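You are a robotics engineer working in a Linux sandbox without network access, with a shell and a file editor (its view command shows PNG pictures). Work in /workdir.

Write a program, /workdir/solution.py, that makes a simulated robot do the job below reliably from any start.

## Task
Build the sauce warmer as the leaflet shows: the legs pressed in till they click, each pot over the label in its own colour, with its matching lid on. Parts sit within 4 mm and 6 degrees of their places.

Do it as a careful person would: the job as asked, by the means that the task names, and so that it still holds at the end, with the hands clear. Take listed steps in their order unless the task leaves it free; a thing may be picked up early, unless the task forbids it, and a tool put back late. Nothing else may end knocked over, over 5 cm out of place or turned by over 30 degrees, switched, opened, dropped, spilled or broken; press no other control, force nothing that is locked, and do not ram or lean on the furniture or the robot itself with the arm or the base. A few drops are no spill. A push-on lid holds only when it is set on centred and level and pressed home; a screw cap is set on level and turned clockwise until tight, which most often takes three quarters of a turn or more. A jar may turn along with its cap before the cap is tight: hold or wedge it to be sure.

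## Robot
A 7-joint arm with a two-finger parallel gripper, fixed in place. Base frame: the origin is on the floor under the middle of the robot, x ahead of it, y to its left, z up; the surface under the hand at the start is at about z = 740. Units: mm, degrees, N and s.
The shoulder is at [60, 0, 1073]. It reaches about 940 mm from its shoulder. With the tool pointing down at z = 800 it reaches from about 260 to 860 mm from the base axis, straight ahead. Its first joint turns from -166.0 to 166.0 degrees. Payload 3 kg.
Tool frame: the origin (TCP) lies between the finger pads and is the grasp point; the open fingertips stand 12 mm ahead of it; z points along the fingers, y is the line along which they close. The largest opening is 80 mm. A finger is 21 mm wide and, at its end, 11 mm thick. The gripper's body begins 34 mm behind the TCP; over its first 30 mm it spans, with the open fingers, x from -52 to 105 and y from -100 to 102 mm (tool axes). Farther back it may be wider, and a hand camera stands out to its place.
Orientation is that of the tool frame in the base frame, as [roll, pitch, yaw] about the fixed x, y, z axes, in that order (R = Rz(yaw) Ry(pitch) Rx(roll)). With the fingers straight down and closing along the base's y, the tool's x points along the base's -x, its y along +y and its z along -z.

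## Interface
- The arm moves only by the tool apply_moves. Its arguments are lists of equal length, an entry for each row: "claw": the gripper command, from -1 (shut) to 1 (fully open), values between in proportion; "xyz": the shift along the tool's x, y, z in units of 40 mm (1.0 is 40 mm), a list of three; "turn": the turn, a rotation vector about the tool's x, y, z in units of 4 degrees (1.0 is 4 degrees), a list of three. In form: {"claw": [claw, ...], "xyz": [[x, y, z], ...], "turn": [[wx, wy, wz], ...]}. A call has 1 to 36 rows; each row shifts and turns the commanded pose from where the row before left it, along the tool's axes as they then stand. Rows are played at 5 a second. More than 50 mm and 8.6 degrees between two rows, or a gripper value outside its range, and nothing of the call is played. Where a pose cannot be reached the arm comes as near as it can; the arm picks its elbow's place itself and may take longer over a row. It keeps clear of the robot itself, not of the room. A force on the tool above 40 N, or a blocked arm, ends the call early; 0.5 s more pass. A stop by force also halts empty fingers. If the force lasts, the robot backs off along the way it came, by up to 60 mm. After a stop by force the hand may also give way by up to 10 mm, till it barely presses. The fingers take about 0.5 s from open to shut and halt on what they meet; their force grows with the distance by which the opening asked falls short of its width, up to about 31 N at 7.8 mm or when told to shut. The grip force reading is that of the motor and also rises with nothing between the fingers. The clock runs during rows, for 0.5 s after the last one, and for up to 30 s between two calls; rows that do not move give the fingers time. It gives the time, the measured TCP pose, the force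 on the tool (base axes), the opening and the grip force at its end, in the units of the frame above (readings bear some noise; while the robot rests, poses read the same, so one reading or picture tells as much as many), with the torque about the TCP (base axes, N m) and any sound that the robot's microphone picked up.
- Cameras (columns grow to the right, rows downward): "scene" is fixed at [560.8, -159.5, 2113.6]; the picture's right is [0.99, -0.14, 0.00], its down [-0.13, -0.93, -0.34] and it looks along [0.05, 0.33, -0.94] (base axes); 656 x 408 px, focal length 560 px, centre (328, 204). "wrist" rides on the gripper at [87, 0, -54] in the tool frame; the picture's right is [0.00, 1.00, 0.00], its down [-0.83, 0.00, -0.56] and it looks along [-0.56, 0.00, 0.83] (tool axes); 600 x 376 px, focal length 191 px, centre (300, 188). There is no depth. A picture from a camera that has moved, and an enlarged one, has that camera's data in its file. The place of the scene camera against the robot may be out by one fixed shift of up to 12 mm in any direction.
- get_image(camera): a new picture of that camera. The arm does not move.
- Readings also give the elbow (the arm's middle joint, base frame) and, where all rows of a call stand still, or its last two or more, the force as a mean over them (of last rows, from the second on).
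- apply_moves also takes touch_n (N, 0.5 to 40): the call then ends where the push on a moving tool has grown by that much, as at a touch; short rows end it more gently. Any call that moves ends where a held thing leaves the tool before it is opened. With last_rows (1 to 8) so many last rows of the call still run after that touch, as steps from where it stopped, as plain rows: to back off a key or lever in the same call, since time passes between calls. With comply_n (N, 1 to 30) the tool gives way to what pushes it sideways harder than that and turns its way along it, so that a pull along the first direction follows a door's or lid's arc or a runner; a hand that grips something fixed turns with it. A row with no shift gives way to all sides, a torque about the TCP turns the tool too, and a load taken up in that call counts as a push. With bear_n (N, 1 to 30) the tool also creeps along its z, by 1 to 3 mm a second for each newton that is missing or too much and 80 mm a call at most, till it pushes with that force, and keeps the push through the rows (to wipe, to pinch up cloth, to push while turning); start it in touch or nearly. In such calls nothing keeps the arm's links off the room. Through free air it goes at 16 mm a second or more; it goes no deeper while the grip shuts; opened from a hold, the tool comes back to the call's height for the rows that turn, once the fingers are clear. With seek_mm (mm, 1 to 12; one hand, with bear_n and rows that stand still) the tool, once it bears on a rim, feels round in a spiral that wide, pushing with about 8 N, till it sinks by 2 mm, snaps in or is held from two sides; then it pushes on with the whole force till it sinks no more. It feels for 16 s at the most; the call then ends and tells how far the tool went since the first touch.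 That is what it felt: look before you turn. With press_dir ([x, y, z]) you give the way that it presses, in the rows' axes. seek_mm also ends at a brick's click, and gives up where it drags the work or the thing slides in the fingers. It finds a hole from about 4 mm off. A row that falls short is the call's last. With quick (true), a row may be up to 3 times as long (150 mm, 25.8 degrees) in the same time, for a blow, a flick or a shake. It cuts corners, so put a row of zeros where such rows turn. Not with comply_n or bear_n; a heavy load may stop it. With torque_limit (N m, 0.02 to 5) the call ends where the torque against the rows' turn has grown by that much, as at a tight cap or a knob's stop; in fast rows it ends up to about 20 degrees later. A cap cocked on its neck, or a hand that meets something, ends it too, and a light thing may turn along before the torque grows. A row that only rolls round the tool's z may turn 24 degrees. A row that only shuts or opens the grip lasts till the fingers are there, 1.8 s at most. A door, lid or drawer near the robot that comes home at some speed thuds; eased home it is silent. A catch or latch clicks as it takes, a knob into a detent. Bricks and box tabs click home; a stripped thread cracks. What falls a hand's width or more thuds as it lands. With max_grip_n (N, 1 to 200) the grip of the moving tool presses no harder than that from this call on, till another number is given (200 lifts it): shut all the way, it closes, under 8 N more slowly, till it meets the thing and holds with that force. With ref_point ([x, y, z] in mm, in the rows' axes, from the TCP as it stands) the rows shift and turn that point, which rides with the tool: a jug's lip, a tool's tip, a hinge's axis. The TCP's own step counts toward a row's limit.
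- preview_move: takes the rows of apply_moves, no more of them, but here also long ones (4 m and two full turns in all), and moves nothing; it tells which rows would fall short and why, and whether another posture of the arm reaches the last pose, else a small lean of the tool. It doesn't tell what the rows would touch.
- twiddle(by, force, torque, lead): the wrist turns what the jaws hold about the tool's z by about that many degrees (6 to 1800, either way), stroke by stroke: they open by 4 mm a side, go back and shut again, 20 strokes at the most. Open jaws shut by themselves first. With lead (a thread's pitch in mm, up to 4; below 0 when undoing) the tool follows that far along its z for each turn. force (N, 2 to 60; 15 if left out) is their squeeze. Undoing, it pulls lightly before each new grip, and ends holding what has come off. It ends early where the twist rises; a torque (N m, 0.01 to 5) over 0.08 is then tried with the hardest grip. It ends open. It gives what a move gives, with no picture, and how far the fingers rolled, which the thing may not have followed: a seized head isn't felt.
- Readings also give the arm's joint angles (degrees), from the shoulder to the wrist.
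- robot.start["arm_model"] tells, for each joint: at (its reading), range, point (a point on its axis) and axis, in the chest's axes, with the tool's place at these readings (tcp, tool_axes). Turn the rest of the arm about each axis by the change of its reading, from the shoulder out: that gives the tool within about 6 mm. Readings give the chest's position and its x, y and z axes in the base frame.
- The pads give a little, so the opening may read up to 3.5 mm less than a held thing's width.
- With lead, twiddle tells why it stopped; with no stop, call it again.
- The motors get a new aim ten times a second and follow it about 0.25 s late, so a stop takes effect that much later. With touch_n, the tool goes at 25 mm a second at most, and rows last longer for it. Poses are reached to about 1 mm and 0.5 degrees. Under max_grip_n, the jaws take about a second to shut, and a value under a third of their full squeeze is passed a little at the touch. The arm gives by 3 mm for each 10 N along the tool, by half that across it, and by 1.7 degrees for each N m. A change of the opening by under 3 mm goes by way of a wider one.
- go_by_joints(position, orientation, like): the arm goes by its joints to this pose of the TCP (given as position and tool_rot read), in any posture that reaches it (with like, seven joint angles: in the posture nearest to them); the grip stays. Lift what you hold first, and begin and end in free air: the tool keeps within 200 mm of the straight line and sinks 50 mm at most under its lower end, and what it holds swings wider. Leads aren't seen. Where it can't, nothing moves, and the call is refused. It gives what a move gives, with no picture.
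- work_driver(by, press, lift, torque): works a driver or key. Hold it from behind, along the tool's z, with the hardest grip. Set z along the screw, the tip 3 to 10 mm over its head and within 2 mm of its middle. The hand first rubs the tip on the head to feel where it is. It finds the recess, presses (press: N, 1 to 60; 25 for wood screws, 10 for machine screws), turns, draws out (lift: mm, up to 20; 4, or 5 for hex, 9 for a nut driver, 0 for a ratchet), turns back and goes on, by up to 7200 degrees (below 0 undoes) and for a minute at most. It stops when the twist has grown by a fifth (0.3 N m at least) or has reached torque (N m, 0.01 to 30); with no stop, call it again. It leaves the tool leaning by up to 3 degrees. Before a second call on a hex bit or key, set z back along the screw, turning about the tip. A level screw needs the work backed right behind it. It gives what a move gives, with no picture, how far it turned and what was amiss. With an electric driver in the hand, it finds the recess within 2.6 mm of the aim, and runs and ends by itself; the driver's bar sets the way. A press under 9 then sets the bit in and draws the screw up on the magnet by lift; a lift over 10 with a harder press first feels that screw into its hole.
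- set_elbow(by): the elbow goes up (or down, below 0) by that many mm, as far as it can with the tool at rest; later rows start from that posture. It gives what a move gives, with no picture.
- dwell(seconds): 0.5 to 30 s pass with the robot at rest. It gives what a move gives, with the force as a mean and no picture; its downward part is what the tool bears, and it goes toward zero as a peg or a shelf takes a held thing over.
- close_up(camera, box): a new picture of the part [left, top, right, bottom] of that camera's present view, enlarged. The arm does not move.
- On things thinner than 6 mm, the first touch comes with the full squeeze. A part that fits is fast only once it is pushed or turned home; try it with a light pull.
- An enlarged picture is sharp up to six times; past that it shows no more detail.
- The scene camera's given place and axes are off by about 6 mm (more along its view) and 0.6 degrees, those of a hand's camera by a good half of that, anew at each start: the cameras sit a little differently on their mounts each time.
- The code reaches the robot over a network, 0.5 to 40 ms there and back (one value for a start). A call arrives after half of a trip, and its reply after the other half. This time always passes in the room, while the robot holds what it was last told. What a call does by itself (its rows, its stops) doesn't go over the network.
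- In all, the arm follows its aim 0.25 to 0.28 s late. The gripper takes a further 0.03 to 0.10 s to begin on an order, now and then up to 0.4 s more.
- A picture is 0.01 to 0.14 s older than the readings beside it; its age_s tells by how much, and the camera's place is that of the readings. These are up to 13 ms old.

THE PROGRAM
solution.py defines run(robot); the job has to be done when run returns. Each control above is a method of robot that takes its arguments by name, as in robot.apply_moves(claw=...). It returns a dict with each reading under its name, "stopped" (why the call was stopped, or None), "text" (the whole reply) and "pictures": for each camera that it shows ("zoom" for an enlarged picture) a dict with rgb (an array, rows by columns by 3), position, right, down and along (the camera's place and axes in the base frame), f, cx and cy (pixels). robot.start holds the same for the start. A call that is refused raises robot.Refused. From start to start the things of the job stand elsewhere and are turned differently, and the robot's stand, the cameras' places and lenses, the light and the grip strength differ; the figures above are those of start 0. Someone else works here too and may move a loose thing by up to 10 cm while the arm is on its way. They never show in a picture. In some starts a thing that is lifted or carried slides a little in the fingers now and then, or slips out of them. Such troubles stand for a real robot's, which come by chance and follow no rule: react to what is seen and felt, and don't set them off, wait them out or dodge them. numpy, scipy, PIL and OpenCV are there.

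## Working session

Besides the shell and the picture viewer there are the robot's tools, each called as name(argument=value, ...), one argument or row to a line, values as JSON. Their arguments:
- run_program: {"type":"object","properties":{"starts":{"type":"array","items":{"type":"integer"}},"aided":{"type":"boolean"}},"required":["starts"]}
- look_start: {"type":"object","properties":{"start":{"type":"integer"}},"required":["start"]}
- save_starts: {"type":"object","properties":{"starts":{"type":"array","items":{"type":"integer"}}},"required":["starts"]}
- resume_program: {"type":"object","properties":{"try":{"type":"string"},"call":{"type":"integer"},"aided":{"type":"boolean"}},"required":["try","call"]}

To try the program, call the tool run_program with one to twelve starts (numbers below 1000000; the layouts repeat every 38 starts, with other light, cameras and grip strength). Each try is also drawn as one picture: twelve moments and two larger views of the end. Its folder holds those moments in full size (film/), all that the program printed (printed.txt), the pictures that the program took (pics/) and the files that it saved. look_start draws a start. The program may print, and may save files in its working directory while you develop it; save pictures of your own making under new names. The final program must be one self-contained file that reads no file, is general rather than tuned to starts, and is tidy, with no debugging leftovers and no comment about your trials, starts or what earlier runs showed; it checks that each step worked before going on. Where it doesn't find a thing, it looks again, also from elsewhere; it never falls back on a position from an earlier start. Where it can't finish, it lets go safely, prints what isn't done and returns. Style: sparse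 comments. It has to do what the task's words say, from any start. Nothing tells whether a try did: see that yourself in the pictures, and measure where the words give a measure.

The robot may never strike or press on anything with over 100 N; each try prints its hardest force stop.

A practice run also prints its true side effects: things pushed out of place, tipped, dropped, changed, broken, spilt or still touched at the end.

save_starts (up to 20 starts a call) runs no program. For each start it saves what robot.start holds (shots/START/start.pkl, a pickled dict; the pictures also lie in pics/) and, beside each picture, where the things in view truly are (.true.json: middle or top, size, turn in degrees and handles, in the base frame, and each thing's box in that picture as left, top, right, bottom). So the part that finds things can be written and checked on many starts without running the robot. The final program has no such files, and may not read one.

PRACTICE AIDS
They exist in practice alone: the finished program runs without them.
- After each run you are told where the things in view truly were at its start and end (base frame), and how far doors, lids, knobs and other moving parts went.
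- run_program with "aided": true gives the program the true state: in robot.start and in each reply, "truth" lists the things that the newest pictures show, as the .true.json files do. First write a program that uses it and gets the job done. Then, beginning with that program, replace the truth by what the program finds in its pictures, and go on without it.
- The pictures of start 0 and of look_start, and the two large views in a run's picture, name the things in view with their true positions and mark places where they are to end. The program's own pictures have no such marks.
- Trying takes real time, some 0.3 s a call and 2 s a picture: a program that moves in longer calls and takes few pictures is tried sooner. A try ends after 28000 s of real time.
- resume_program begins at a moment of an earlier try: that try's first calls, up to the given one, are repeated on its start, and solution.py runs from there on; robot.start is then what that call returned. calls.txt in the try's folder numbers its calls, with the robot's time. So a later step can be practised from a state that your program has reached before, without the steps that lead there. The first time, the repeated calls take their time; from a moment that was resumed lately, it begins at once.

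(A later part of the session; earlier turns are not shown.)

```bash
cd /workdir && cat src/a_geometry.py src/b_views.py
```

```text
"""Builds the sauce warmer: tealights, legs, plate, pots, lids. Units: mm, degrees, N."""
from contextlib import suppress
from copy import copy
from dataclasses import dataclass
from itertools import permutations, product

import cv2
import numpy as np
from scipy.ndimage import gaussian_filter, gaussian_filter1d, map_coordinates
from scipy.optimize import minimize
from scipy.spatial.transform import Rotation

TABLE = 740.0
TRAY_FLOOR, TRAY_RIM = TABLE + 4, TABLE + 14
BASE_TOP = TABLE + 22
SHOULDER = np.array([60.0, 0.0, 1073.0])
COLOURS = ("red", "black", "pink")

# Places on the base, from the middle of its top; the labels lie towards -y.
PITCH, ROW, LABEL_ROW = 82.2, 8.4, -49.8
CORNERS = [(x, y) for x in (-124.2, 124.2) for y in (-34.1, 34.1)]
LEG_SEAT, WELL_SEAT, PLATE_SEAT, POT_SEAT, LID_SEAT = -14.0, -6.0, 78.0, 45.0, 88.0


# ---------------------------------------------------------------- geometry

def pose(x=0.0, y=0.0, z=0.0, yaw=0.0):
    T = np.eye(4)
    c, s = np.cos(np.radians(yaw)), np.sin(np.radians(yaw))
    T[:2, :2] = [[c, -s], [s, c]]
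    T[:3, 3] = x, y, z
    return T


def twist(v):
    """Pose from a shift and a rotation vector."""
    T = np.eye(4)
    T[:3, :3] = Rotation.from_rotvec(v[3:], degrees=True).as_matrix()
    T[:3, 3] = v[:3]
    return T


def pitched(angle):
    return twist([0, 0, 0, 0, angle, 0])


def hand_pose(p, yaw, tilt=0.0):
    """Fingers down, leaning by tilt towards the camera's side, which faces yaw + 180."""
    return pose(*p, yaw) @ pitched(180.0 + tilt)


def inverse(T):
    return np.linalg.inv(T)


def apply(T, points):
    return np.asarray(points, float) @ T[:3, :3].T + T[:3, 3]


def shifted(T, x=0.0, y=0.0, z=0.0):
    return pose(x, y, z) @ T


def yaw_of(T):
    return np.degrees(np.arctan2(T[1, 0], T[0, 0]))


def lean_of(T):
    return np.degrees(np.arccos(np.clip(T[2, 2], -1, 1)))


def heading(T):
    """The way that a thing leans or lies, from its foot to its top."""
    return np.degrees(np.arctan2(T[1, 2], T[0, 2]))


def azimuth(p):
    return np.degrees(np.arctan2(p[1] - SHOULDER[1], p[0] - SHOULDER[0]))


def wrap(angle, low=-180.0):
    return (angle - low) % 360.0 + low


def apart(A, B):
    return np.hypot(*(A[:2, 3] - B[:2, 3]))


def unit(v):
    return v / np.maximum(np.linalg.norm(v, axis=-1, keepdims=True), 1e-9)


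def grid(*axes):
    return np.stack(np.meshgrid(*axes, indexing="ij"), -1).reshape(-1, len(axes)).astype(float)


# ---------------------------------------------------------------- pictures

WOOD = np.array([170.0, 128.0, 90.0])
HUE_STEPS = ((0, 0), (-0.25, 0.39), (-0.44, 0.14), (-0.19, 0.27))   # log red and blue over green: wood, slate, tray, paper


def ramp(x, low, high):
    return np.clip((x - low) / (high - low), 0, 1)


def colour_classes(rgb):
    """Soft colour classes of white-balanced pixels."""
    r, g, b = np.moveaxis(np.log(rgb + 8.0), -1, 0)
    u, v, light = r - g, b - g, rgb.mean(-1)
    neutral = ramp(abs(u), 0.24, 0.15) * ramp(abs(v), 0.28, 0.18)
    green = ramp(u, -0.02, -0.09) * ramp(u, -0.6, -0.45) * ramp(v, 0.03, -0.05) * ramp(v, -0.5, -0.38)
    warm = ramp(u, 0.38, 0.55)
    return {
        "wood": ramp(abs(u - 0.29), 0.2, 0.12) * ramp(v, -0.14, -0.22) * ramp(light, 35, 60),
        "green": green,
        "red": ramp(u, 0.55, 0.8) * ramp(v, 0.08, -0.02),
        "pink": warm * ramp(v, 0.02, 0.12),
        "black": ramp(light, 85, 45) * ramp(abs(u - 0.05), 0.3, 0.2) * ramp(v, -0.16, -0.06) * (1 - green),
        "slate": ramp(light, 140, 100) * ramp(abs(u), 0.2, 0.1) * ramp(v, -0.1, -0.02),
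        "pale": ramp(light, 90, 140) * neutral * (1 - green),
    }


class Eye:
    """What is learnt about the wrist camera: its true seat on the hand and its colour gains."""

    def __init__(self):
        self.mount = np.zeros(6)
        self.gain = np.ones(3)

    def balance(self, views, middle):
        """Sets the gains by the wood: the hue that has the other large surfaces at their known steps from it."""
        points = middle + grid(*[np.arange(-400, 400, 6)] * 2, (0,))[None]
        rgb = np.concatenate([v.sample(v.raw, v.project(points))[v.sees(v.project(points))] for v in views]) + 1.0
        hues = np.log(rgb[:, ::2] / rgb[:, 1:2])
        counts = gaussian_filter(np.histogram2d(*hues.T, bins=151, range=[(-1.51, 1.51)] * 2)[0], 2)
        casts = grid(np.arange(-0.2, 0.8, 0.02), np.arange(-0.9, 0.2, 0.02))
        votes = sum(np.log(map_coordinates(counts, (casts + step + 1.5).T / 0.02, order=1) + 0.1) for step in HUE_STEPS)
        wood = np.linalg.norm(hues - casts[votes.argmax()], axis=1) < 0.1
        if wood.any():
            self.gain = WOOD / np.median(rgb[wood], 0)


class View:
    def __init__(self, picture, eye, tool, gap):
        self.eye, self.tool = eye, tool
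        self.raw = np.asarray(picture["rgb"], np.float32)[..., :3]
        self.f, self.centre = picture["f"], np.array([picture["cx"], picture["cy"]])
        self.given = np.eye(4)
        self.given[:3] = np.column_stack([picture[k] for k in ("right", "down", "along", "position")])
        self.free = np.ones(self.raw.shape[:2], bool)
        self.hide_hand(gap)
        self.known = None

    def camera(self, mount=None):
        return self.given @ twist(self.eye.mount if mount is None else mount)

    def project(self, points, mount=None):
        q = apply(inverse(self.camera(mount)), points)
        return self.centre + self.f * q[..., :2] / np.maximum(q[..., 2:], 1.0)

    def hide(self, points):
        """Leaves out what lies behind the hull of these points."""
        uv = np.clip(self.project(points), -2e4, 2e4).astype(np.int32)
        self.free = cv2.fillConvexPoly(self.free.astype(np.uint8), cv2.convexHull(uv), 0) > 0

    def hide_hand(self, gap):
        m = 1.5 if self.eye.mount.any() else 4.0
        self.hide(apply(self.tool, grid((-32, 32 + m), (-104, 104), (-60, -34 + m))))
        for side in (-1, 1):
            def section(inner, outer, z):
                return grid((-10.5 - m, 10.5 + m), side * (gap / 2 + np.array([inner - m, outer + m])), (z,))
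            self.hide(apply(self.tool, np.vstack([section(0, 11, 12 + m), section(0, 11, -8)])))
            self.hide(apply(self.tool, np.vstack([section(0, 11, -8), section(8, 27, -34)])))

    def without(self, hulls):
        view = copy(self)
        for points in hulls:
            view.hide(points)
        return view

    def vivid(self):
        """The view with its colours raised and its shading played down."""
        view, level = copy(self), np.log(self.raw * self.eye.gain + 8)
        light = level.mean(-1, keepdims=True)
        view.raw = ((100 + 300 * (level - light) + 40 * (light - 4.5)) / self.eye.gain).astype(np.float32)
        return view

    def sample(self, image, uv):
        uv = (uv - 0.5).astype(np.float32)
        return cv2.remap(image, uv[..., 0], uv[..., 1], cv2.INTER_LINEAR)

    def sees(self, uv):
        return self.sample(self.free.astype(np.float32), uv) > 0.99

    def classes(self):
        if self.known is None:
            self.known = colour_classes(cv2.GaussianBlur(self.raw, (0, 0), 0.7) * self.eye.gain.astype(np.float32))
        return self.known

    def compare(self, earlier):
        """Adds the class "new": what an earlier picture from the same place didn't show, table and trays apart."""
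        marks = grid((-100, 100), (-100, 100), (TABLE,)) + self.tool[:3, 3] * (1, 1, 0)
        warp = cv2.getPerspectiveTransform(*(v.project(marks).astype(np.float32) for v in (earlier, self)))
        now, then = (cv2.GaussianBlur(rgb, (0, 0), 0.7) for rgb in
                     (self.raw, cv2.warpPerspective(earlier.raw, warp, self.free.shape[::-1], borderMode=cv2.BORDER_REPLICATE)))
        then *= np.median((now[self.free] + 1) / (then[self.free] + 1), 0)
        change = np.maximum(now - cv2.dilate(then, None), cv2.erode(then, None) - now).max(-1) / (0.1 * then.mean(-1) + 5)
        known = self.classes()
        known["new"] = (ramp(change, 0.4, 1.4) * (1 - known["green"]) * (1 - 0.7 * known["wood"])).astype(np.float32)

    def share(self, colour, points):
        """How much of these points has that colour; None if they aren't in view."""
        uv = self.project(points)[None]
        seen = self.sees(uv)
        return float(self.sample(self.classes()[colour], uv)[seen].mean()) if seen.mean() > 0.4 else None

    def shows_wick(self, tealight):
        middle, around = (self.sample(self.raw, self.project(apply(tealight, points))[None]).mean(-1).min()
                          for points in (grid(*[np.arange(-4, 4, 0.3)] * 2, (16.5,)), circle(9, 16)[:, :3]))
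        return middle < 0.8 * around


def patch(half_x, half_y, x=0.0, y=0.0):
    return grid(np.linspace(-half_x, half_x, int(half_x) + 1) + x, np.linspace(-half_y, half_y, int(half_y) + 1) + y)


def frame(half_x, half_y, width):
    p = patch(half_x + width, half_y + width)
    return p[(abs(p[:, 0]) >= half_x) | (abs(p[:, 1]) >= half_y)]


def annulus(inner, outer, x=0.0):
    p = patch(outer, outer)
    r = np.hypot(*p.T)
    return p[(r >= inner) & (r <= outer)] + (x, 0)


class Chart:
    """The views' colour classes, merged on level planes."""

    def __init__(self, views, centre, radius, cell):
        self.views, self.cell = views, cell
        self.origin = np.asarray(centre[:2], float) - radius
        steps = np.arange(0, 2 * radius + 1, cell)
        self.xy = np.stack(np.meshgrid(steps, steps), -1) + self.origin
        self.warps, self.layers = {}, {}

    def layer(self, colour, z):
        if z not in self.warps:
            points = np.dstack([self.xy, np.full(self.xy.shape[:2], z)])
            self.warps[z] = []
            for view in self.views:
                uv, ray = view.project(points), points - view.camera()[:3, 3]
                weight = view.sees(uv) * ray[..., 2] ** 2 / (ray ** 2).sum(-1)
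                self.warps[z].append((uv, (weight ** 1.5).astype(np.float32)))
        if (colour, z) not in self.layers:
            total = sum(w * v.sample(sum(v.classes()[c] for c in colour.split("+")), uv)
                        for v, (uv, w) in zip(self.views, self.warps[z]))
            self.layers[colour, z] = total / (sum(w for _, w in self.warps[z]) + 0.01)
        return self.layers[colour, z]

    def response(self, template, yaw):
        total = 0
        for colour, z, points, weight in template:
            cells = np.rint(points @ pose(yaw=yaw)[:2, :2].T / self.cell).astype(int)
            n = abs(cells).max()
            kernel = np.zeros((2 * n + 1, 2 * n + 1), np.float32)
            np.add.at(kernel, (cells[:, 1] + n, cells[:, 0] + n), weight / len(cells))
            total = total + cv2.filter2D(self.layer(colour, z), -1, kernel, borderType=cv2.BORDER_CONSTANT)
        return total

    def score(self, template, x, y, yaw):
        total = 0.0
        for colour, z, points, weight in template:
            cells = (points @ pose(yaw=yaw)[:2, :2].T + (x, y) - self.origin) / self.cell
            total += weight * map_coordinates(self.layer(colour, z), cells.T[::-1], order=1).mean()
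        return total

    def find(self, template, yaws=(0.0,), allowed=True):
        """Best place of a template, a list of (colour, height, points, weight), and its score."""
        best = (-np.inf,)
        for yaw in yaws:
            response = np.where(allowed, self.response(template, yaw), -9.0)
            at = np.unravel_index(response.argmax(), response.shape)
            best = max(best, (response[at], *self.xy[at], yaw))
        if best[0] < 0:
            return pose(*best[1:3], 0, best[3]), 0.0
        start = np.array(best[1:])
        result = minimize(lambda v: -self.score(template, *v), start, method="Nelder-Mead", options={
            "initial_simplex": np.vstack([start, start + np.diag([self.cell, self.cell, 2.0])]),
            "xatol": 0.2, "fatol": 1e-3, "maxfev": 120})
        return pose(*result.x[:2], 0, result.x[2] if len(yaws) > 1 else yaws[0]), -result.fun

    def beyond(self, poses, distance):
        mask = np.ones(self.xy.shape[:2], bool)
        for T in poses:
            mask &= np.hypot(*np.moveaxis(self.xy - T[:2, 3], -1, 0)) > distance
        return mask


SHEET = np.array([(x, y) for x, y in patch(132, 42) if np.hypot((x + PITCH / 2) % PITCH - PITCH / 2, y) > 29])
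BASE_TEMPLATE = [("slate", BASE_TOP, patch(140, 46, y=13), 0.6), ("slate", BASE_TOP, frame(156, 75, 10), -0.5),
                 ("red+pink", BASE_TOP, patch(118, 7, y=LABEL_ROW), 1.0)]
RAISED_PLATE_TEMPLATE = [("pale", BASE_TOP + PLATE_SEAT + 5, points + (0, ROW), weight)
                         for points, weight in ((SHEET, 0.7), (frame(139, 49, 8), -0.7))]
TRAY_TEMPLATE = [("green", TRAY_RIM - 2, frame(106, 146, 12), 1.0), ("green", TRAY_RIM - 2, frame(122, 162, 12), -1.0)]
RACK_TEMPLATE = [("wood", TABLE + 26, patch(104, 10), 0.6), ("green", TABLE + 26, patch(104, 10), -0.4),
                 ("green", TABLE + 26, frame(112, 16, 8), 0.4)]
LEAFLET_TEMPLATE = [("pale", TABLE, patch(204, 7, y=10), 1.0), ("pale", TABLE, patch(230, 7, y=-10), -0.6),
                    ("pale", TABLE, np.vstack([patch(9, 6, x, 6) for x in (-226, 226)]), -0.6),
                    ("wood+green", TABLE, patch(230, 20, y=-24), 0.5)]


def plate_template(z):
    holes = np.vstack([annulus(0, 20, k * PITCH) for k in (-1, 0, 1)])
    return [("pale", z, SHEET, 0.5), ("green+wood", z, SHEET, -0.5),
            ("green+wood", z, holes, 0.25), ("green+wood", z, frame(139, 49, 8), 0.25)]


def part_template(kind, colour, floor):
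    if kind == "plate":
        return plate_template(floor + 5)
    if kind == "tealight":
        return [("pale", floor + 16, annulus(0, 16), 1.0), ("pale", floor + 16, annulus(22, 28), -1.0)]
    if kind == "lid":
        z = floor + 10
        own = [(colour, z, annulus(0, 24), 0.7), (colour, z, annulus(32, 38), -0.7)]
    else:
        z = floor + 48
        own = [(colour, z, annulus(23, 28), 1.0), (colour, z, annulus(33, 39), -0.7), (colour, z, annulus(0, 18), -0.3)]
    return own + [("green+wood", z, annulus(0, 25), -0.3), ("green+wood", z, annulus(33, 39), 0.3)]


def fallen_template(kind, colour, floor):
    if kind == "leg":
        sides = np.vstack([patch(46, 3, y=y) for y in (-16, 16)])
        return [("new", floor + 7, patch(46, 3), 1.0), ("new", floor + 7, sides, -0.7)]
    if kind == "plate":
        return plate_template(floor + 12)
    z, r = {"tealight": (floor + 14, 13), "pot": (floor + 30, 22), "lid": (floor + 12, 18)}[kind]
    return [(c, z, points, weight) for c in ("new", colour or "pale")
            for points, weight in ((annulus(0, r), 0.5), (annulus(r + 16, r + 22), -0.3))]
```

```bash
cd /workdir && cat src/c_edges.py src/d_planner.py
```

```text
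# ---------------------------------------------------------------- edge fitting
# An outline has a row for each edge point: place, tangent, outward direction, the sign of the step in
# brightness going outward (0: any), the side it shows on (1: near, -1: far, 0: all), and its rounding.
FLANK = 2

def rows(places, tangents, normals, step, side, rounding=0.0):
    n = len(places)
    columns = [np.broadcast_to(c, (n, 3)) for c in (places, tangents, normals)]
    return np.hstack(columns + [np.tile((step, side, rounding), (n, 1))])


def circle(r, z, x=0.0, y=0.0, step=0, side=0, rounding=0.0, n=40):
    a = np.linspace(0, 2 * np.pi, n, endpoint=False)
    out = np.column_stack([np.cos(a), np.sin(a), 0 * a])
    return rows((x, y, z) + r * out, np.cross((0, 0, 1), out), out, step, side, rounding)


def flanks(r, low, high, n=14, taper=0.0):
    """The two silhouette lines of an upright cylinder or cone; facing() puts them where an eye sees them."""
    places = np.linspace((r, 0, low), (r - taper * (high - low), 0, high), n)
    return np.vstack([rows(places, (-taper, 0, 1), (0, s, 0), 0, FLANK) for s in (-1, 1)])


def rim(r, z, face, n=32):
    """The edge of a cylinder's top (face 1) or bottom (face -1), for a view from any side."""
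    near = circle(r, z, side=1, n=n)
    return np.vstack([near, rows(near[:, :3], near[:, 3:6], (0, 0, face), 0, 1)])


def facing(outline, eye):
    """The part of an outline that shows from there."""
    outline = outline.copy()
    flank = outline[:, 10] == FLANK
    r, side = outline[flank, 0], outline[flank, 7]
    angle = np.arctan2(eye[1], eye[0]) + side * np.arccos(np.minimum(r / np.hypot(*eye[:2]), 1))
    outline[flank, 6:8] = np.column_stack([np.cos(angle), np.sin(angle)])
    outline[flank, :2] = outline[flank, 6:8] * r[:, None]
    outline[flank, 3:5] = outline[flank, 6:8] * outline[flank, 3:4]
    return outline[flank | (((eye - outline[:, :3]) * outline[:, 6:9]).sum(1) * outline[:, 10] >= 0)]


def rectangle(half_x, half_y, z, x=0.0, y=0.0, step=0, side=0, spacing=5.0):
    parts = []
    for out, depth, half in (((1, 0, 0), half_x, half_y), ((0, 1, 0), half_y, half_x)):
        along = np.linspace(-0.85, 0.85, max(5, int(2 * half / spacing)))[:, None] * half
        for normal in (np.array(out), -np.array(out)):
            tangent = np.cross((0, 0, 1), normal)
            parts.append(rows((x, y, z) + normal * depth + along * tangent, tangent, normal, step, side))
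    return np.vstack(parts)


def base_outline(holes=range(4), wells=range(3)):
    parts = [rectangle(145, 63.5, 0, step=1, side=-1, spacing=9)]
    parts += [rectangle(39.5, 10.25, 0, k * PITCH, LABEL_ROW, step=-1) for k in (-1, 0, 1)]
    parts += [circle(6.25, 0, CORNERS[k][0], CORNERS[k][1] + ROW, step=1, n=32) for k in holes]
    parts += [circle(20, 0, (k - 1) * PITCH, ROW, step=1) for k in wells]
    return np.vstack(parts)


def plate_outline(holes=range(3), pins=True):
    parts = [rectangle(135, 45, 5, spacing=6)] + [circle(26, 5, (k - 1) * PITCH, n=48) for k in holes]
    return np.vstack(parts + [circle(4.25, 5, x, y, n=12) for x, y in CORNERS if pins])


RACK_PLACES = (-90.0, -30.0, 30.0, 90.0)
RACK_OUTLINE = np.vstack([rectangle(110, 13, 0, side=-1)] + [circle(7, 0, x, step=1, n=24) for x in RACK_PLACES])
LEG_TOP = np.vstack([circle(5.9, 91.3, step=-1, side=1), flanks(3.6, 94, 98.5, 2), flanks(3.3, 100.2, 103, 4, 0.5),
                     circle(1.3, 104, side=-1, n=12)])
OUTLINES = {
    "tealight": np.vstack([circle(18.8, 16.2, side=-1, n=60), circle(18.8, 15.5, side=1, n=60)]),
    "pot": np.vstack([circle(22, 50, n=60), circle(28.4, 48.9, side=-1, rounding=0.5), circle(29, 39, side=1),
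                      circle(24.9, 4.6, side=1)]),
    "lid": np.vstack([circle(26.9, 10.4, side=-1, n=60), circle(26.8, 7.1, side=1, n=60), circle(6.3, 30.5, n=20),
                      circle(7.9, 28.8, side=-1, n=20)]),
    "leg": np.vstack([LEG_TOP, flanks(6, 22, 84, 10)]),
    "plate": plate_outline(),
}
ALL_ROUND = {
    "tealight": np.vstack([rim(18.75, 15.9, 1), rim(18.5, 0.2, -1), flanks(18.5, 2, 14, 6)]),
    "pot": np.vstack([rim(28.6, 49, 1), rim(22, 50, 1)[32:], circle(29, 39, side=1), rim(24.6, 0.5, -1), flanks(25, 5, 34, 10),
                      flanks(29, 40, 47, 4)]),
    "lid": np.vstack([rim(26.9, 10.2, 1), rim(26.8, 7.1, -1), rim(7.5, 29.5, 1, 12), rim(21, 0.3, -1)[32:]]),
    "leg": np.vstack([flanks(6, 3, 89, 24), flanks(3.6, 93, 98.5, 9), flanks(3.3, 100.2, 103, 5, 0.5), rim(5.6, 0, -1, 16),
                      rim(5.8, 91.6, 1, 16)]),
    "plate": OUTLINES["plate"],
}


class Scan:
    """Edge strength across each visible point of an outline in one view, over +-width mm."""

    def __init__(self, view, outline, T, width, mount=None):
        self.view = view
        camera = view.camera(mount)
        outline = facing(outline, apply(inverse(T), camera[:3, 3]))
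        at = lambda d: view.project(apply(T, outline[:, :3] + d), mount)
        uv = at(0)
        normal = unit(at(0.1 * outline[:, 3:6]) - uv) @ [[0, 1], [-1, 0]]
        normal *= np.sign(((at(0.1 * outline[:, 6:9]) - uv) * normal).sum(1))[:, None]
        mm = np.maximum(apply(inverse(camera) @ T, outline[:, :3])[:, 2], 1.0) / view.f
        typical = np.median(mm)
        self.step = max(typical / 2, width / 40)
        blur = max(0.9 * typical, 0.25, width / 12)
        reach, margin = int(max(width, 1.5 * typical) / self.step) + 1, int(2 * blur / self.step) + 1
        offsets = np.arange(-reach - margin, reach + margin + 1) * self.step
        path = uv[:, None] + normal[:, None] * ((offsets + outline[:, 11:]) / mm[:, None])[..., None]
        seen = view.sees(path)
        keep = seen[:, reach + margin]
        colour = view.sample(view.raw, path) * view.eye.gain
        slope = gaussian_filter1d(colour, blur / self.step, axis=1, order=1) * (2.5 * blur / self.step)
        strength = np.where(outline[:, 9:10] == 0, np.sqrt((slope ** 2).mean(-1)), slope.mean(-1) * outline[:, 9:10])
        strength /= np.sqrt(colour.mean((1, 2)) + 20)[:, None]
        clear = cv2.erode(seen.astype(np.uint8), np.ones((1, 2 * margin + 1), np.uint8))
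        self.strength = np.maximum(strength * clear, 0)[keep, margin:-margin]
        self.offsets = offsets[margin:-margin]
        self.points, self.uv, self.across = outline[keep, :3], uv[keep], (normal * mm[:, None])[keep]
        self.pixel = typical

    def moved(self, T, mount):
        return ((self.view.project(apply(T, self.points), mount) - self.uv) * self.across).sum(1)

    def edges(self):
        """Offset and weight of the likeliest edge at each point."""
        s = self.strength
        peaks = (s[:, 1:-1] >= s[:, :-2]) & (s[:, 1:-1] > s[:, 2:])
        nearness = 1 - 0.6 * (self.offsets[1:-1] / self.offsets[-1]) ** 2
        k = (s[:, 1:-1] * peaks * nearness).argmax(1)
        i = np.arange(len(s))
        a, b, c = s[i, k], s[i, k + 1], s[i, k + 2]
        offset = self.offsets[k + 1] + self.step * np.clip(0.5 * (a - c) / (a - 2 * b + c - 1e-9), -1, 1)
        return offset, peaks[i, k] * ramp(b, 0.25, 1.2)

    def votes(self, shifts):
        k = np.clip(np.rint((shifts - self.offsets[0]) / self.step).astype(int), -1, len(self.offsets))
        return np.pad(np.tanh(self.strength / 1.5), ((0, 0), (0, 1)))[np.arange(len(k))[:, None], k].sum(0)


def fit(views, outline, start, spread, search=0.0, widths=(3.0, 2.0, 1.2, 1.0), calibrate=False):
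    """Moves an outline onto the views' edges; returns its pose and the share of it that was found.

    spread is the doubt in each of the six freedoms of start (0: fixed). With search, shifts up to
    that size, and turns in proportion, are tried first. With calibrate, the camera's seat on the hand is fitted as well.
    """
    if not views:
        return start, 0.0
    eye = views[0].eye
    spread = np.r_[spread, (3, 3, 3, 0.5, 0.5, 0.5) if calibrate else np.zeros(6)]
    free = np.flatnonzero(spread)
    x = np.r_[np.zeros(6), eye.mount]

    def linearise(width):
        scans = [Scan(v, outline, start @ twist(x[:6]), width, x[6:]) for v in views]
        scans = [s for s in scans if len(s.points) > 3]
        if not scans:
            return scans, None
        nudged = [x + 0.02 * np.eye(12)[k] for k in free]
        return scans, [np.column_stack([s.moved(start @ twist(n[:6]), n[6:]) / 0.02 for n in nudged]) for s in scans]

    if search:
        box = spread * search / spread[:3].max()
        scans, slopes = linearise(1.2 * search + 0.7 * np.radians(box[3:6].max()) * abs(outline[:, :3]).max())
        dice, best = np.random.default_rng(0), np.zeros((1, len(free)))
        for scale in (1.0, 0.3, 0.2, 0.1, 0.05) if scans else ():
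            trials = np.repeat(best, 200 * len(free) ** 2 // len(best), 0)
            trials = np.clip(trials + scale * box[free] * dice.uniform(-1, 1, trials.shape), -box[free], box[free])
            best = trials[np.argsort(-sum(s.votes(J @ trials.T) for s, J in zip(scans, slopes)))[:40]]
        x[free] += best[0]
    found = 0.0
    for width in widths:
        scans, slopes = linearise(width)
        if not scans:
            return start, 0.0
        offset, weight = (np.concatenate(c) for c in zip(*(s.edges() for s in scans)))
        pixel = np.concatenate([np.full(len(s.points), s.pixel) for s in scans])
        J, change, prior = np.vstack(slopes), np.zeros(len(free)), 1 / spread[free] ** 2
        noise = np.hypot(0.15, 0.3 * pixel)
        for _ in range(6):
            w = 0.3 * weight / noise ** 2 / (1 + ((offset - J @ change) / np.maximum(noise, width / 4)) ** 2)
            change = np.linalg.solve(J.T * w @ J + np.diag(prior), J.T @ (w * offset) - prior * x[free])
        x[free] += change
        found = float(np.mean(weight * (abs(offset - J @ change) < 2.5 * noise)))
    if calibrate:
        eye.mount = x[6:]
    return start @ twist(x[:6]), found


def fit_about(pivot, views, outline, start, *args):
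    """Like fit, with the turns taken about a point of the outline's frame."""
    T, found = fit(views, outline - np.pad(pivot, (0, 9)), start @ pose(*pivot), *args)
    return T @ inverse(pose(*pivot)), found


LEVEL = np.array([5, 5, 0, 0, 0, 3.0])
STANDING = np.array([5, 5, 0, 0, 0, 0.0])
LEANING = np.array([0.8, 0.8, 0, 4, 4, 0])


# ---------------------------------------------------------------- clearance and reach
# A solid is a row: x, y, yaw, half length, half width, rounding, height of its top, slope of its lean towards y.

def solid(T, half_x, half_y, top, x=0.0, y=0.0, rounding=0.0, lean=0.0):
    return (*apply(T, (x, y, 0))[:2], yaw_of(T), half_x, half_y, rounding, top, lean)


def post(T, radius, top, x=0.0, y=0.0):
    return solid(T, 0, 0, top, x, y, radius)


def distance(points, solid):
    """From points to a solid's side, seen from above."""
    x, y, yaw, half_x, half_y, rounding, _, lean = solid
    c, s, dx, dy = np.cos(np.radians(yaw)), np.sin(np.radians(yaw)), points[..., 0] - x, points[..., 1] - y
    along = abs(c * dx + s * dy) - half_x
    across = (abs(c * dy - s * dx - lean * (points[..., 2] - TABLE)) - half_y) / np.hypot(1, lean)
    return np.hypot(np.maximum(along, 0), np.maximum(across, 0)) + np.minimum(np.maximum(along, across), 0) - rounding


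def beads(points, radius):
    return np.column_stack([points, np.full(len(points), radius)])


def shell(xs, ys, zs, radius):
    """Beads lining a box from the inside."""
    p = grid(*(np.linspace(a + radius, b - radius, int(np.ceil((b - a - 2 * radius) / (1.5 * radius))) + 1)
               for a, b in (xs, ys, zs)))
    return beads(p[((p == p.min(0)) | (p == p.max(0))).any(1)], radius)


HAND = np.vstack([
    shell((-35, 38), (-100, 102), (-52, -34), 8), shell((-52, 50), (-100, 102), (-90, -42), 14),
    shell((-52, 50), (-100, 102), (-130, -80), 22), shell((78, 114), (-16, 16), (-85, -49), 7),
    beads(np.linspace((30, 0, -97), (90, 0, -72), 5), 15), beads([(0, 0, -150), (0, 0, -175)], 46),
    beads([(0, 0, -220)], 54)])
FOREARM = np.array([(0, 0, 58), (80, 0, 55), (80, 80, 45), (45, 160, 55), (0, 240, 62)])
SIGHT = beads(np.linspace((80, 0, -50), (30, 0, -14), 5), 8)
FINGER = np.vstack([shell((-10.5, 10.5), (0, 11), (-8, 12), 2), shell((-10.5, 10.5), (2, 19), (-21, -8), 4),
                    shell((-10.5, 10.5), (6, 27), (-34, -21), 4), shell((-9, 9), (20, 62), (-34, -23), 5.5)])


def fingers(gap):
    finger = FINGER + (0, gap / 2, 0, 0)
    return np.vstack([finger, finger * (1, -1, 1, 1)])


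def wrist_of(T):
    """For one pose or many: the wrist's centre, its distance from the shoulder, the last joint's angle."""
    x, y, z, p = np.moveaxis(T[..., :3, :], -1, 0)
    out = p - 207 * z - SHOULDER
    out = unit(out - (out * z).sum(-1, keepdims=True) * z)
    centre = p - 207 * z - 88 * out
    roll = np.degrees(np.arctan2((out * y).sum(-1), -(out * x).sum(-1)))
    return centre, np.linalg.norm(centre - SHOULDER, axis=-1), wrap(roll, -225.0)


def forearm_to(centre):
    """The forearm's direction with the elbow up."""
    stretch, line = np.linalg.norm(centre - SHOULDER, axis=-1, keepdims=True), unit(centre - SHOULDER)
    dip = np.arccos(np.minimum((stretch ** 2 + 393 ** 2 - 327 ** 2) / (2 * 393 * stretch), 1)) + 0.21
    return line * np.cos(dip) - unit((0, 0, 1) - line[..., 2:] * line) * np.sin(dip)


def bends_of(T):
    """How far the hand is bent down from the forearm, and how far sideways."""
    centre, z = wrist_of(T)[0], T[..., :3, 2]
    forearm, side = forearm_to(centre), unit(np.cross((0, 0, 1), centre - SHOULDER))
    down = np.arctan2((np.cross(forearm, z) * side).sum(-1), (forearm * z).sum(-1))
    return np.degrees(down), np.degrees(np.arcsin(abs((z * side).sum(-1))))


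def forearm_beads(poses):
    """Wrist and forearm with the elbow up, fanned out round the tool's axis because the arm picks its own elbow."""
    z, p = poses[:, :3, 2], poses[:, :3, 3]
    side = axle = unit(np.cross((0, 0, 1), p - SHOULDER))
    for _ in range(4):
        forearm = forearm_to(p - 207 * z - 88 * np.cross(z, axle))
        axle = np.cross(z, forearm)
        axle = unit(axle * np.sign((axle * side).sum(1, keepdims=True)) + 0.03 * side)
    points = []
    for fan in np.radians((-25, 0, 25)):
        turned = axle * np.cos(fan) + np.cross(z, axle) * np.sin(fan)
        centre = p - 207 * z - 88 * np.cross(z, turned)
        points += [centre + across * turned - back * forearm for across, back, _ in FOREARM]
    return np.stack(points, 1), np.tile(FOREARM[:, 2], 3)


def strain(T):
    """0 for an easy pose, growing towards the arm's limits, infinite beyond them."""
    (_, stretch, roll), (down, sideways) = wrist_of(T), bends_of(T)
    radius = np.linalg.norm(T[..., :2, 3] - SHOULDER[:2], axis=-1)
    twisted = np.degrees(np.arctan2(sideways, down + 10))
    reached = (stretch > 230) & (stretch < 714) & (abs(roll + 45) < 151) & (radius > 235) & (down > -22)
    cost = 2.5 * ramp(stretch, 690, 714) + ramp(abs(roll + 45), 120, 150) + 3 * ramp(twisted, 40, 120)
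    return np.where(reached, cost, np.inf)
< truncated lines 296-313 >
...oom


def crowding(room):
    return np.where(room < -1.0, np.inf, 12 * np.exp(-np.maximum(room, -1) / 3.0))


def between(A, B, share):
    """A pose on the way from A to B that turns the hand the way its last joint allows."""
    def split(T):
        yaw = np.degrees(np.arctan2(-T[0, 1], T[1, 1]))
        rest = Rotation.from_matrix((inverse(hand_pose((0, 0, 0), yaw)) @ T)[:3, :3]).as_rotvec(degrees=True)
        roll = wrist_of(T)[2]
        near = azimuth(A[:3, 3]) + wrap(azimuth(T[:3, 3]) - azimuth(A[:3, 3])) - roll
        return np.r_[T[:3, 3], near + wrap(yaw - near), rest]

    v = split(A) * (1 - share) + split(B) * share
    return hand_pose(v[:3], v[3]) @ twist(np.r_[0, 0, 0, v[4:]])


def path(A, B, step):
    turn = sum(turn_between(between(A, B, k / 4), between(A, B, (k + 1) / 4)) for k in range(4))
    n = int(max(np.linalg.norm(A[:3, 3] - B[:3, 3]) / step, turn / 8)) + 1
    return [between(A, B, (k + 1) / n) for k in range(n)]


def turn_between(A, B):
    return np.degrees(np.arccos(np.clip((np.trace(A[:3, :3].T @ B[:3, :3]) - 1) / 2, -1, 1)))


def route(A, B, gap, solids, load=None):
    """Poses along a clear way from A to B, straight or bowed to one side. A load is carried as low as can be."""
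    line = np.array([A] + path(A, B, 30))
    if load is not None:
        line[:, 2, 3] = min(A[2, 3], B[2, 3])
    side = unit(np.cross((0, 0, 1), B[:3, 3] - A[:3, 3]))
    swell = abs(np.sin(np.linspace(0, np.pi, len(line))))[:, None] ** 0.7
    steps = abs(np.subtract.outer(*[np.arange(len(line))] * 2))
    best = (np.inf, [shifted(T, z=max(1060 - T[2, 3], 0)) for T in (A, B)])
    for bow in (0, 50, -50, 100, -100, 170, -170):
        if 0.2 * abs(bow) >= best[0]:
            break
        poses, needed = line.copy(), np.full(len(line), np.inf)
        poses[:, :3, 3] += bow * swell * side
        for lift in (0, 10, 20, 35, 50, 70, 90, 115, 145, 180, 230, 290):
            blocked = np.flatnonzero(np.isinf(needed))
            if len(blocked):
                raised = shifted(poses[blocked], z=lift)
                needed[blocked[(clearance(raised, gap, solids, load) > 15) & (bends_of(raised)[0] > -5)]] = lift
        if np.isfinite(needed).all():
            lifts = (needed - 45 * np.maximum(steps - 1, 0)).max(1)
            poses[:, 2, 3] += lifts
            for end, T in ((0, A), (-1, B)):
                poses[:, 2, 3] = np.maximum(poses[:, 2, 3], T[2, 3] - 45 * np.maximum(steps[end] - 1, 0))
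            stretch = wrist_of(poses)[1]
            if stretch.max() < 715 and stretch.min() > 220:
                best = min(best, (lifts.mean() + 0.2 * abs(bow), list(poses)), key=lambda b: b[0])
    return best[1] + [B]


# ---------------------------------------------------------------- parts and grips

@dataclass(frozen=True)
class Kind:
    tiers: tuple        # radius and top of each section
    tips: tuple         # heights on the part at which the fingertips may stand, best first
    width: float
    openings: tuple
    middle: float
    rests: tuple        # lean and height of the middle for each way that it can lie
    doubt: tuple        # how loosely such a pose is known
    girths: tuple       # heights at which it can be gripped when it has fallen, and its width there


KINDS = {
    "tealight": Kind(((18.5, 16),), (8.5, 11.0), 36.4, (52, 45), 8, ((30, 16), (90, 18.5)), (4, 4, 4, 6, 6, 0), ((8, 36.4),)),
    "leg": Kind(((6, 104),), (66,), 11.3, (28,), 52, ((90, 6), (85, 10), (95, 10), (80, 15), (100, 15)), (0.7, 3, 5, 2, 1, 0),
                ((88, 12), (76, 12))),
    "plate": Kind((), (-10,), 29.8, (44,), 2.5, (), (5, 5, 6, 4, 3, 3), ()),
    "pot": Kind(((29, 50),), (39.5,), 56.6, (76, 68), 25, ((20, 31), (54, 16), (82, 27), (165, 31)), (4, 4, 4, 6, 6, 0),
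                ((40, 57), (18, 49))),
    "lid": Kind(((27, 12), (8, 30)), (14.5,), 14.7, (34,), 15, ((25, 20), (136, 15), (170, 16)), (4, 4, 4, 6, 6, 0), ((8.5, 53),)),
}


@dataclass(eq=False)
class Part:
    kind: str
    colour: str
    T: np.ndarray = None
    seat: int = None
    bound_for: np.ndarray = None
    floor: float = TABLE
    misses: int = 0
    bad_grips: tuple = ()

    @property
    def name(self):
        return f"{self.colour} {self.kind}".strip()

    @property
    def fallen(self):
        return lean_of(self.T) > 35 and self.kind != "plate"

    def solids(self):
        if self.kind == "plate":
            return [solid(self.T, 135, 45, apply(self.T, grid((-135, 135), (-45, 45), (5,)))[:, 2].max())]
        along, slope = pose(*self.T[:3, 3], heading(self.T)), np.hypot(*self.T[:2, 2])
        return [solid(along, top * slope / 2, 0, self.T[2, 3] + max(top * self.T[2, 2], 0) + r * slope, top * slope / 2, 0, r)
                for r, top in KINDS[self.kind].tiers]

    def hull(self, T):
        if self.kind == "plate":
            return apply(T, grid((-137, 137), (-47, 47), (-2, 7)))
        return apply(T, np.vstack([circle(r + 2, z, n=12)[:, :3] for r, top in KINDS[self.kind].tiers for z in (0, top)]))

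    def beads(self, held):
        if self.kind == "plate":
            body = shell((-138, 138), (-48, 48), (-8, 12), 10)
        else:
            r, slide = KINDS[self.kind].tiers[0][0], 22 if self.kind == "leg" else 8
            body = shell((-r, r), (-r, r), (-slide, 12 - slide), 6) * (0.85, 0.85, 1, 1)
        return np.column_stack([apply(held, body[:, :3]), body[:, 3]])


@dataclass(eq=False)
class Grip:
    local: np.ndarray   # the tool in the part's frame
    width: float
    opening: float
    cost: float
    tool: np.ndarray = None
    swing: np.ndarray = None


def tip_drop(tilt):
    return 12 * np.cos(np.radians(tilt)) + 10.5 * abs(np.sin(np.radians(tilt)))


def grips_for(kind):
    spec = KINDS[kind]
    for tilt in (0, 8, 15, 22, 30, 37, 44, -8, -15, -22, -30):
        drop = tip_drop(tilt)
        cost = abs(tilt) / (12 if tilt > 0 else 6) * (2 if kind in ("leg", "plate") else 1)
        if kind == "plate":
            for side, yaw in grid((-1, 1), (0, 180)):
                yield Grip(hand_pose((side * PITCH / 2, 0, spec.tips[0] + drop), yaw + 90, tilt), 29.8, 44, cost)
                yield Grip(hand_pose((0, side * 35.5, spec.tips[0] + drop), yaw, tilt), 18.7, 34, cost + 3)
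            continue
        for i, tip in enumerate(spec.tips):
            for j, opening in enumerate(spec.openings):
                yield Grip(hand_pose((0, 0, tip + drop), 0, tilt), spec.width, opening, cost + i * (2 + abs(tilt) / 8) + j)


def turns_of(kind, turning=True):
    if kind == "plate":
        return (0, 180) if turning else (0,)
    return np.arange(0, 360, 5.0)


def likeness(poses, failed):
    return sum(8.0 * ((abs(poses - T) * (1, 1, 1, 0.02)).max((-1, -2)) < 0.3) for T in failed)


def best_pose(place, local, turns, gap, solids, roll=0.0, extra=None, avoid=()):
    """Cheapest tool pose that has local at place, of these turns about the vertical, and its cost."""
    poses = np.array([place @ pose(yaw=turn) @ local for turn in turns])
    cost = strain(poses) + abs(wrist_of(poses)[2] - roll) / 150
    cost += likeness(poses, avoid)
    reached = np.isfinite(cost)
    if reached.any():
        cost[reached] += crowding(clearance(poses[reached], gap, solids, extra))
    return cost.min(), poses[cost.argmin()]


def plan_swing(leg, solids):
    """Best path for a hand that stands a fallen leg up about the lower edge of its foot."""
    lean, way, best = lean_of(leg.T), heading(leg.T), (np.inf, None)
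    edge = apply(pose(*leg.T[:3, 3], way) @ pitched(lean), (6, 0, 0))
    for (n, (height, width)), tilt, flip in product(enumerate(KINDS["leg"].girths), (0, 15, -15, 30, -30), (0, 180)):
        swing = []
        for share in np.linspace(0, 1, 19):
            frame = pose(*edge[:2], edge[2] + share * (leg.floor - edge[2]), way) @ pitched(lean * (1 - share))
            hinge = apply(frame, (-6, 0, height - 4 * share))
            swing.append(pose(*hinge + (0, 0, tip_drop(tilt) - 5), way) @ pitched(tilt) @ hand_pose((0, 0, 0), flip))
        swing = np.array(swing)
        cost = 2 * n + abs(tilt) / 8 + strain(swing).max() + likeness(swing[0], leg.bad_grips)
        if cost < best[0]:
            cost += crowding(min(clearance(swing[:1], width + 12, solids)[0], clearance(swing, width, solids).min()))
            best = min(best, (cost, Grip(None, width, width + 12, cost, swing[0], swing)), key=lambda o: o[0])
    return best


def plan_side_grip(part, solids):
    """Best grip across a fallen part, leaning so that the hand can turn the part as far upright as may be."""
    lean, best = lean_of(part.T), (np.inf, None)
    askew = np.arange(0, 360, 20) if lean > 172 else (0, -14, 14)
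    for (height, width), off, tilt, flip in product(KINDS[part.kind].girths, askew, (-30, -15, 0, 15, 22, 30, 45), (0, 180)):
        tool = pose(*apply(part.T, (0, 0, height)), heading(part.T) + off) @ pitched(tilt) @ hand_pose((0, 0, 0), flip)
        under_palm = -apply(inverse(tool), part.hull(part.T))[:, 2].min() - 34
        back = max(under_palm, (part.floor + 2 + tip_drop(tilt) - tool[2, 3]) / -tool[2, 2], 0)
        tool = tool @ pose(z=-back)
        cost = max(lean - tilt - (55 if flip else 25), 0) / 15 + abs(tilt) / 60 + back / 10 + 3 * (lean < 172 and off != 0)
        cost += strain(tool) + likeness(tool, part.bad_grips)
        for opening in (width + 18, width + 10) if back < 10 and cost < best[0] else ():
            total = cost + (opening < width + 12) + crowding(clearance(tool[None], opening, solids, fingers(width))[0])
            best = min(best, (total, Grip(None, width, opening, total, tool)), key=lambda o: o[0])
    return best


def plan_upturn(part, held, gap, spot, solids):
    """The hand's pose that sets a fallen part on the spot as nearly upright as there is room for."""
    upright = np.degrees(np.arctan2(held[0, 2], -held[2, 2]))
    for tilt, drop in product(np.linspace(np.clip(upright, -60, 60), 0, 11), (0, 6)):
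        local = hand_pose((0, 0, 0), 0, tilt)
        x, y, _ = -apply(local @ held, (0, 0, KINDS[part.kind].middle))
        z = max(drop - part.hull(local @ held)[:, 2].min(), tip_drop(tilt) + 1)
        cost, tool = best_pose(spot, shifted(local, x, y, z), turns_of(part.kind), gap, solids)
        if cost < 6:
            break
    return tool if np.isfinite(cost) else None


def plan_grip(part, seat, solids):
    """Best grip that can both take the part where it lies and, if seat is given, put it there."""
    if part.fallen:
        return (plan_swing if part.kind == "leg" else plan_side_grip)(part, solids)
    best = (np.inf, None)
    for grip in sorted(grips_for(part.kind), key=lambda g: g.cost):
        if grip.cost >= best[0]:
            break
        cost, grip.tool = best_pose(part.T, grip.local, turns_of(part.kind, False), grip.opening, solids,
                                    extra=np.vstack([SIGHT, fingers(grip.width)]), avoid=part.bad_grips)
        if seat is not None and cost + grip.cost < best[0]:
            cost += best_pose(seat, grip.local, turns_of(part.kind), grip.width + 10, solids, wrist_of(grip.tool)[2])[0]
        best = min(best, (cost + grip.cost, grip), key=lambda o: o[0])
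    return best


class World:
    def __init__(self):
        self.base = self.rack = self.leaflet = None
        self.trays, self.labels, self.wary = [], COLOURS, False
        self.parts = [Part(kind, "") for kind in ["plate"] + ["leg"] * 4 + ["tealight"] * 3]
        self.parts += [Part(kind, colour) for kind in ("lid", "pot") for colour in COLOURS]

    def every(self, kind, colour=None):
        return [p for p in self.parts if p.kind == kind and colour in (None, p.colour)]

    def seated(self, kind):
        return {p.seat: p for p in self.every(kind) if p.seat is not None}

    def on_base(self, xy, margin=0):
        return (abs((xy - self.base[:2, 3]) @ self.base[:2, :2]) < np.add((145, 63.5), margin)).all(-1)

    def covered(self):
        """Hulls of the base and the seated plate."""
        return [apply(self.base, grid((-147, 147), (-66, 66), (-22, 1)))] + [p.hull(p.T) for p in self.seated("plate").values()]

    def holes(self):
        """Hulls of the holes in the seated plate."""
        return [apply(p.T, circle(26, 5, k * PITCH)[:, :3]) for p in self.seated("plate").values() for k in (-1, 0, 1)]

    def floor(self, T):
        """Height of what lies under a place."""
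        if self.on_base(T[:2, 3]):
            return BASE_TOP + (PLATE_SEAT + 5) * (bool(self.seated("plate")) and T[2, 3] > BASE_TOP + 50)
        inside = any((abs((inverse(tray) @ T)[:2, 3]) < (116, 156)).all() for tray in self.trays)
        return TRAY_FLOOR if inside else TABLE

    def seat(self, kind, k, measured=True):
        x = (k - 1) * PITCH
        if kind == "leg":
            return self.base @ pose(CORNERS[k][0], CORNERS[k][1] + ROW, LEG_SEAT)
        if kind == "plate":
            return self.base @ pose(0, ROW, PLATE_SEAT)
        place = self.base @ pose(x, ROW, {"tealight": WELL_SEAT, "pot": POT_SEAT, "lid": LID_SEAT}[kind])
        if measured and kind == "pot" and self.seated("plate"):
            holes = [self.seated("plate")[0].T @ pose(s * x) for s in (-1, 1)]
            place[:2, 3] = (place + min(holes, key=lambda hole: apart(hole, place)))[:2, 3] / 2
        if measured and kind == "lid" and k in self.seated("pot"):
            place[:2, 3] = (place + self.seated("pot")[k].T)[:2, 3] / 2
        return place

    def loose(self, *kinds):
        return [p for p in self.parts if p.kind in kinds and p.seat is None and p.T is not None]

    def lost(self, *kinds):
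        return [p for p in self.parts if p.kind in kinds and p.T is None]

    def move_warmer(self, change):
        self.base = change @ self.base
        for part in self.parts:
            if part.seat is not None:
                part.T = change @ part.T

    def solids(self, *without, finished=False):
        found = []
        if self.base is not None:
            found.append(solid(self.base, 145, 63.5, BASE_TOP))
        if self.rack is not None:
            found.append(solid(self.rack, 110, 13, self.rack[2, 3]))
        if self.leaflet is not None:
            found += [solid(self.leaflet, 212, 60, TABLE + 270, y=57, lean=0.5), solid(self.leaflet, 1500, 50, 2000, y=245)]
        for tray in self.trays:
            found += [solid(tray, 3, 160, TRAY_RIM, x=s * 117.5) for s in (-1, 1)]
            found += [solid(tray, 120, 3, TRAY_RIM, y=s * 157.5) for s in (-1, 1)]
        for part in self.parts:
            if part not in without and part.T is not None:
                found += part.solids()
        if self.wary:
            found.append(solid(self.base, 150, 70, BASE_TOP + 150))
        if finished:
            found.append(solid(self.base, 135, 45, BASE_TOP + 90, y=ROW))
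            found += [s for k in range(3) for kind in ("pot", "lid") for s in Part(kind, "", self.seat(kind, k, False)).solids()]
        return np.array(found).reshape(-1, 8)
```

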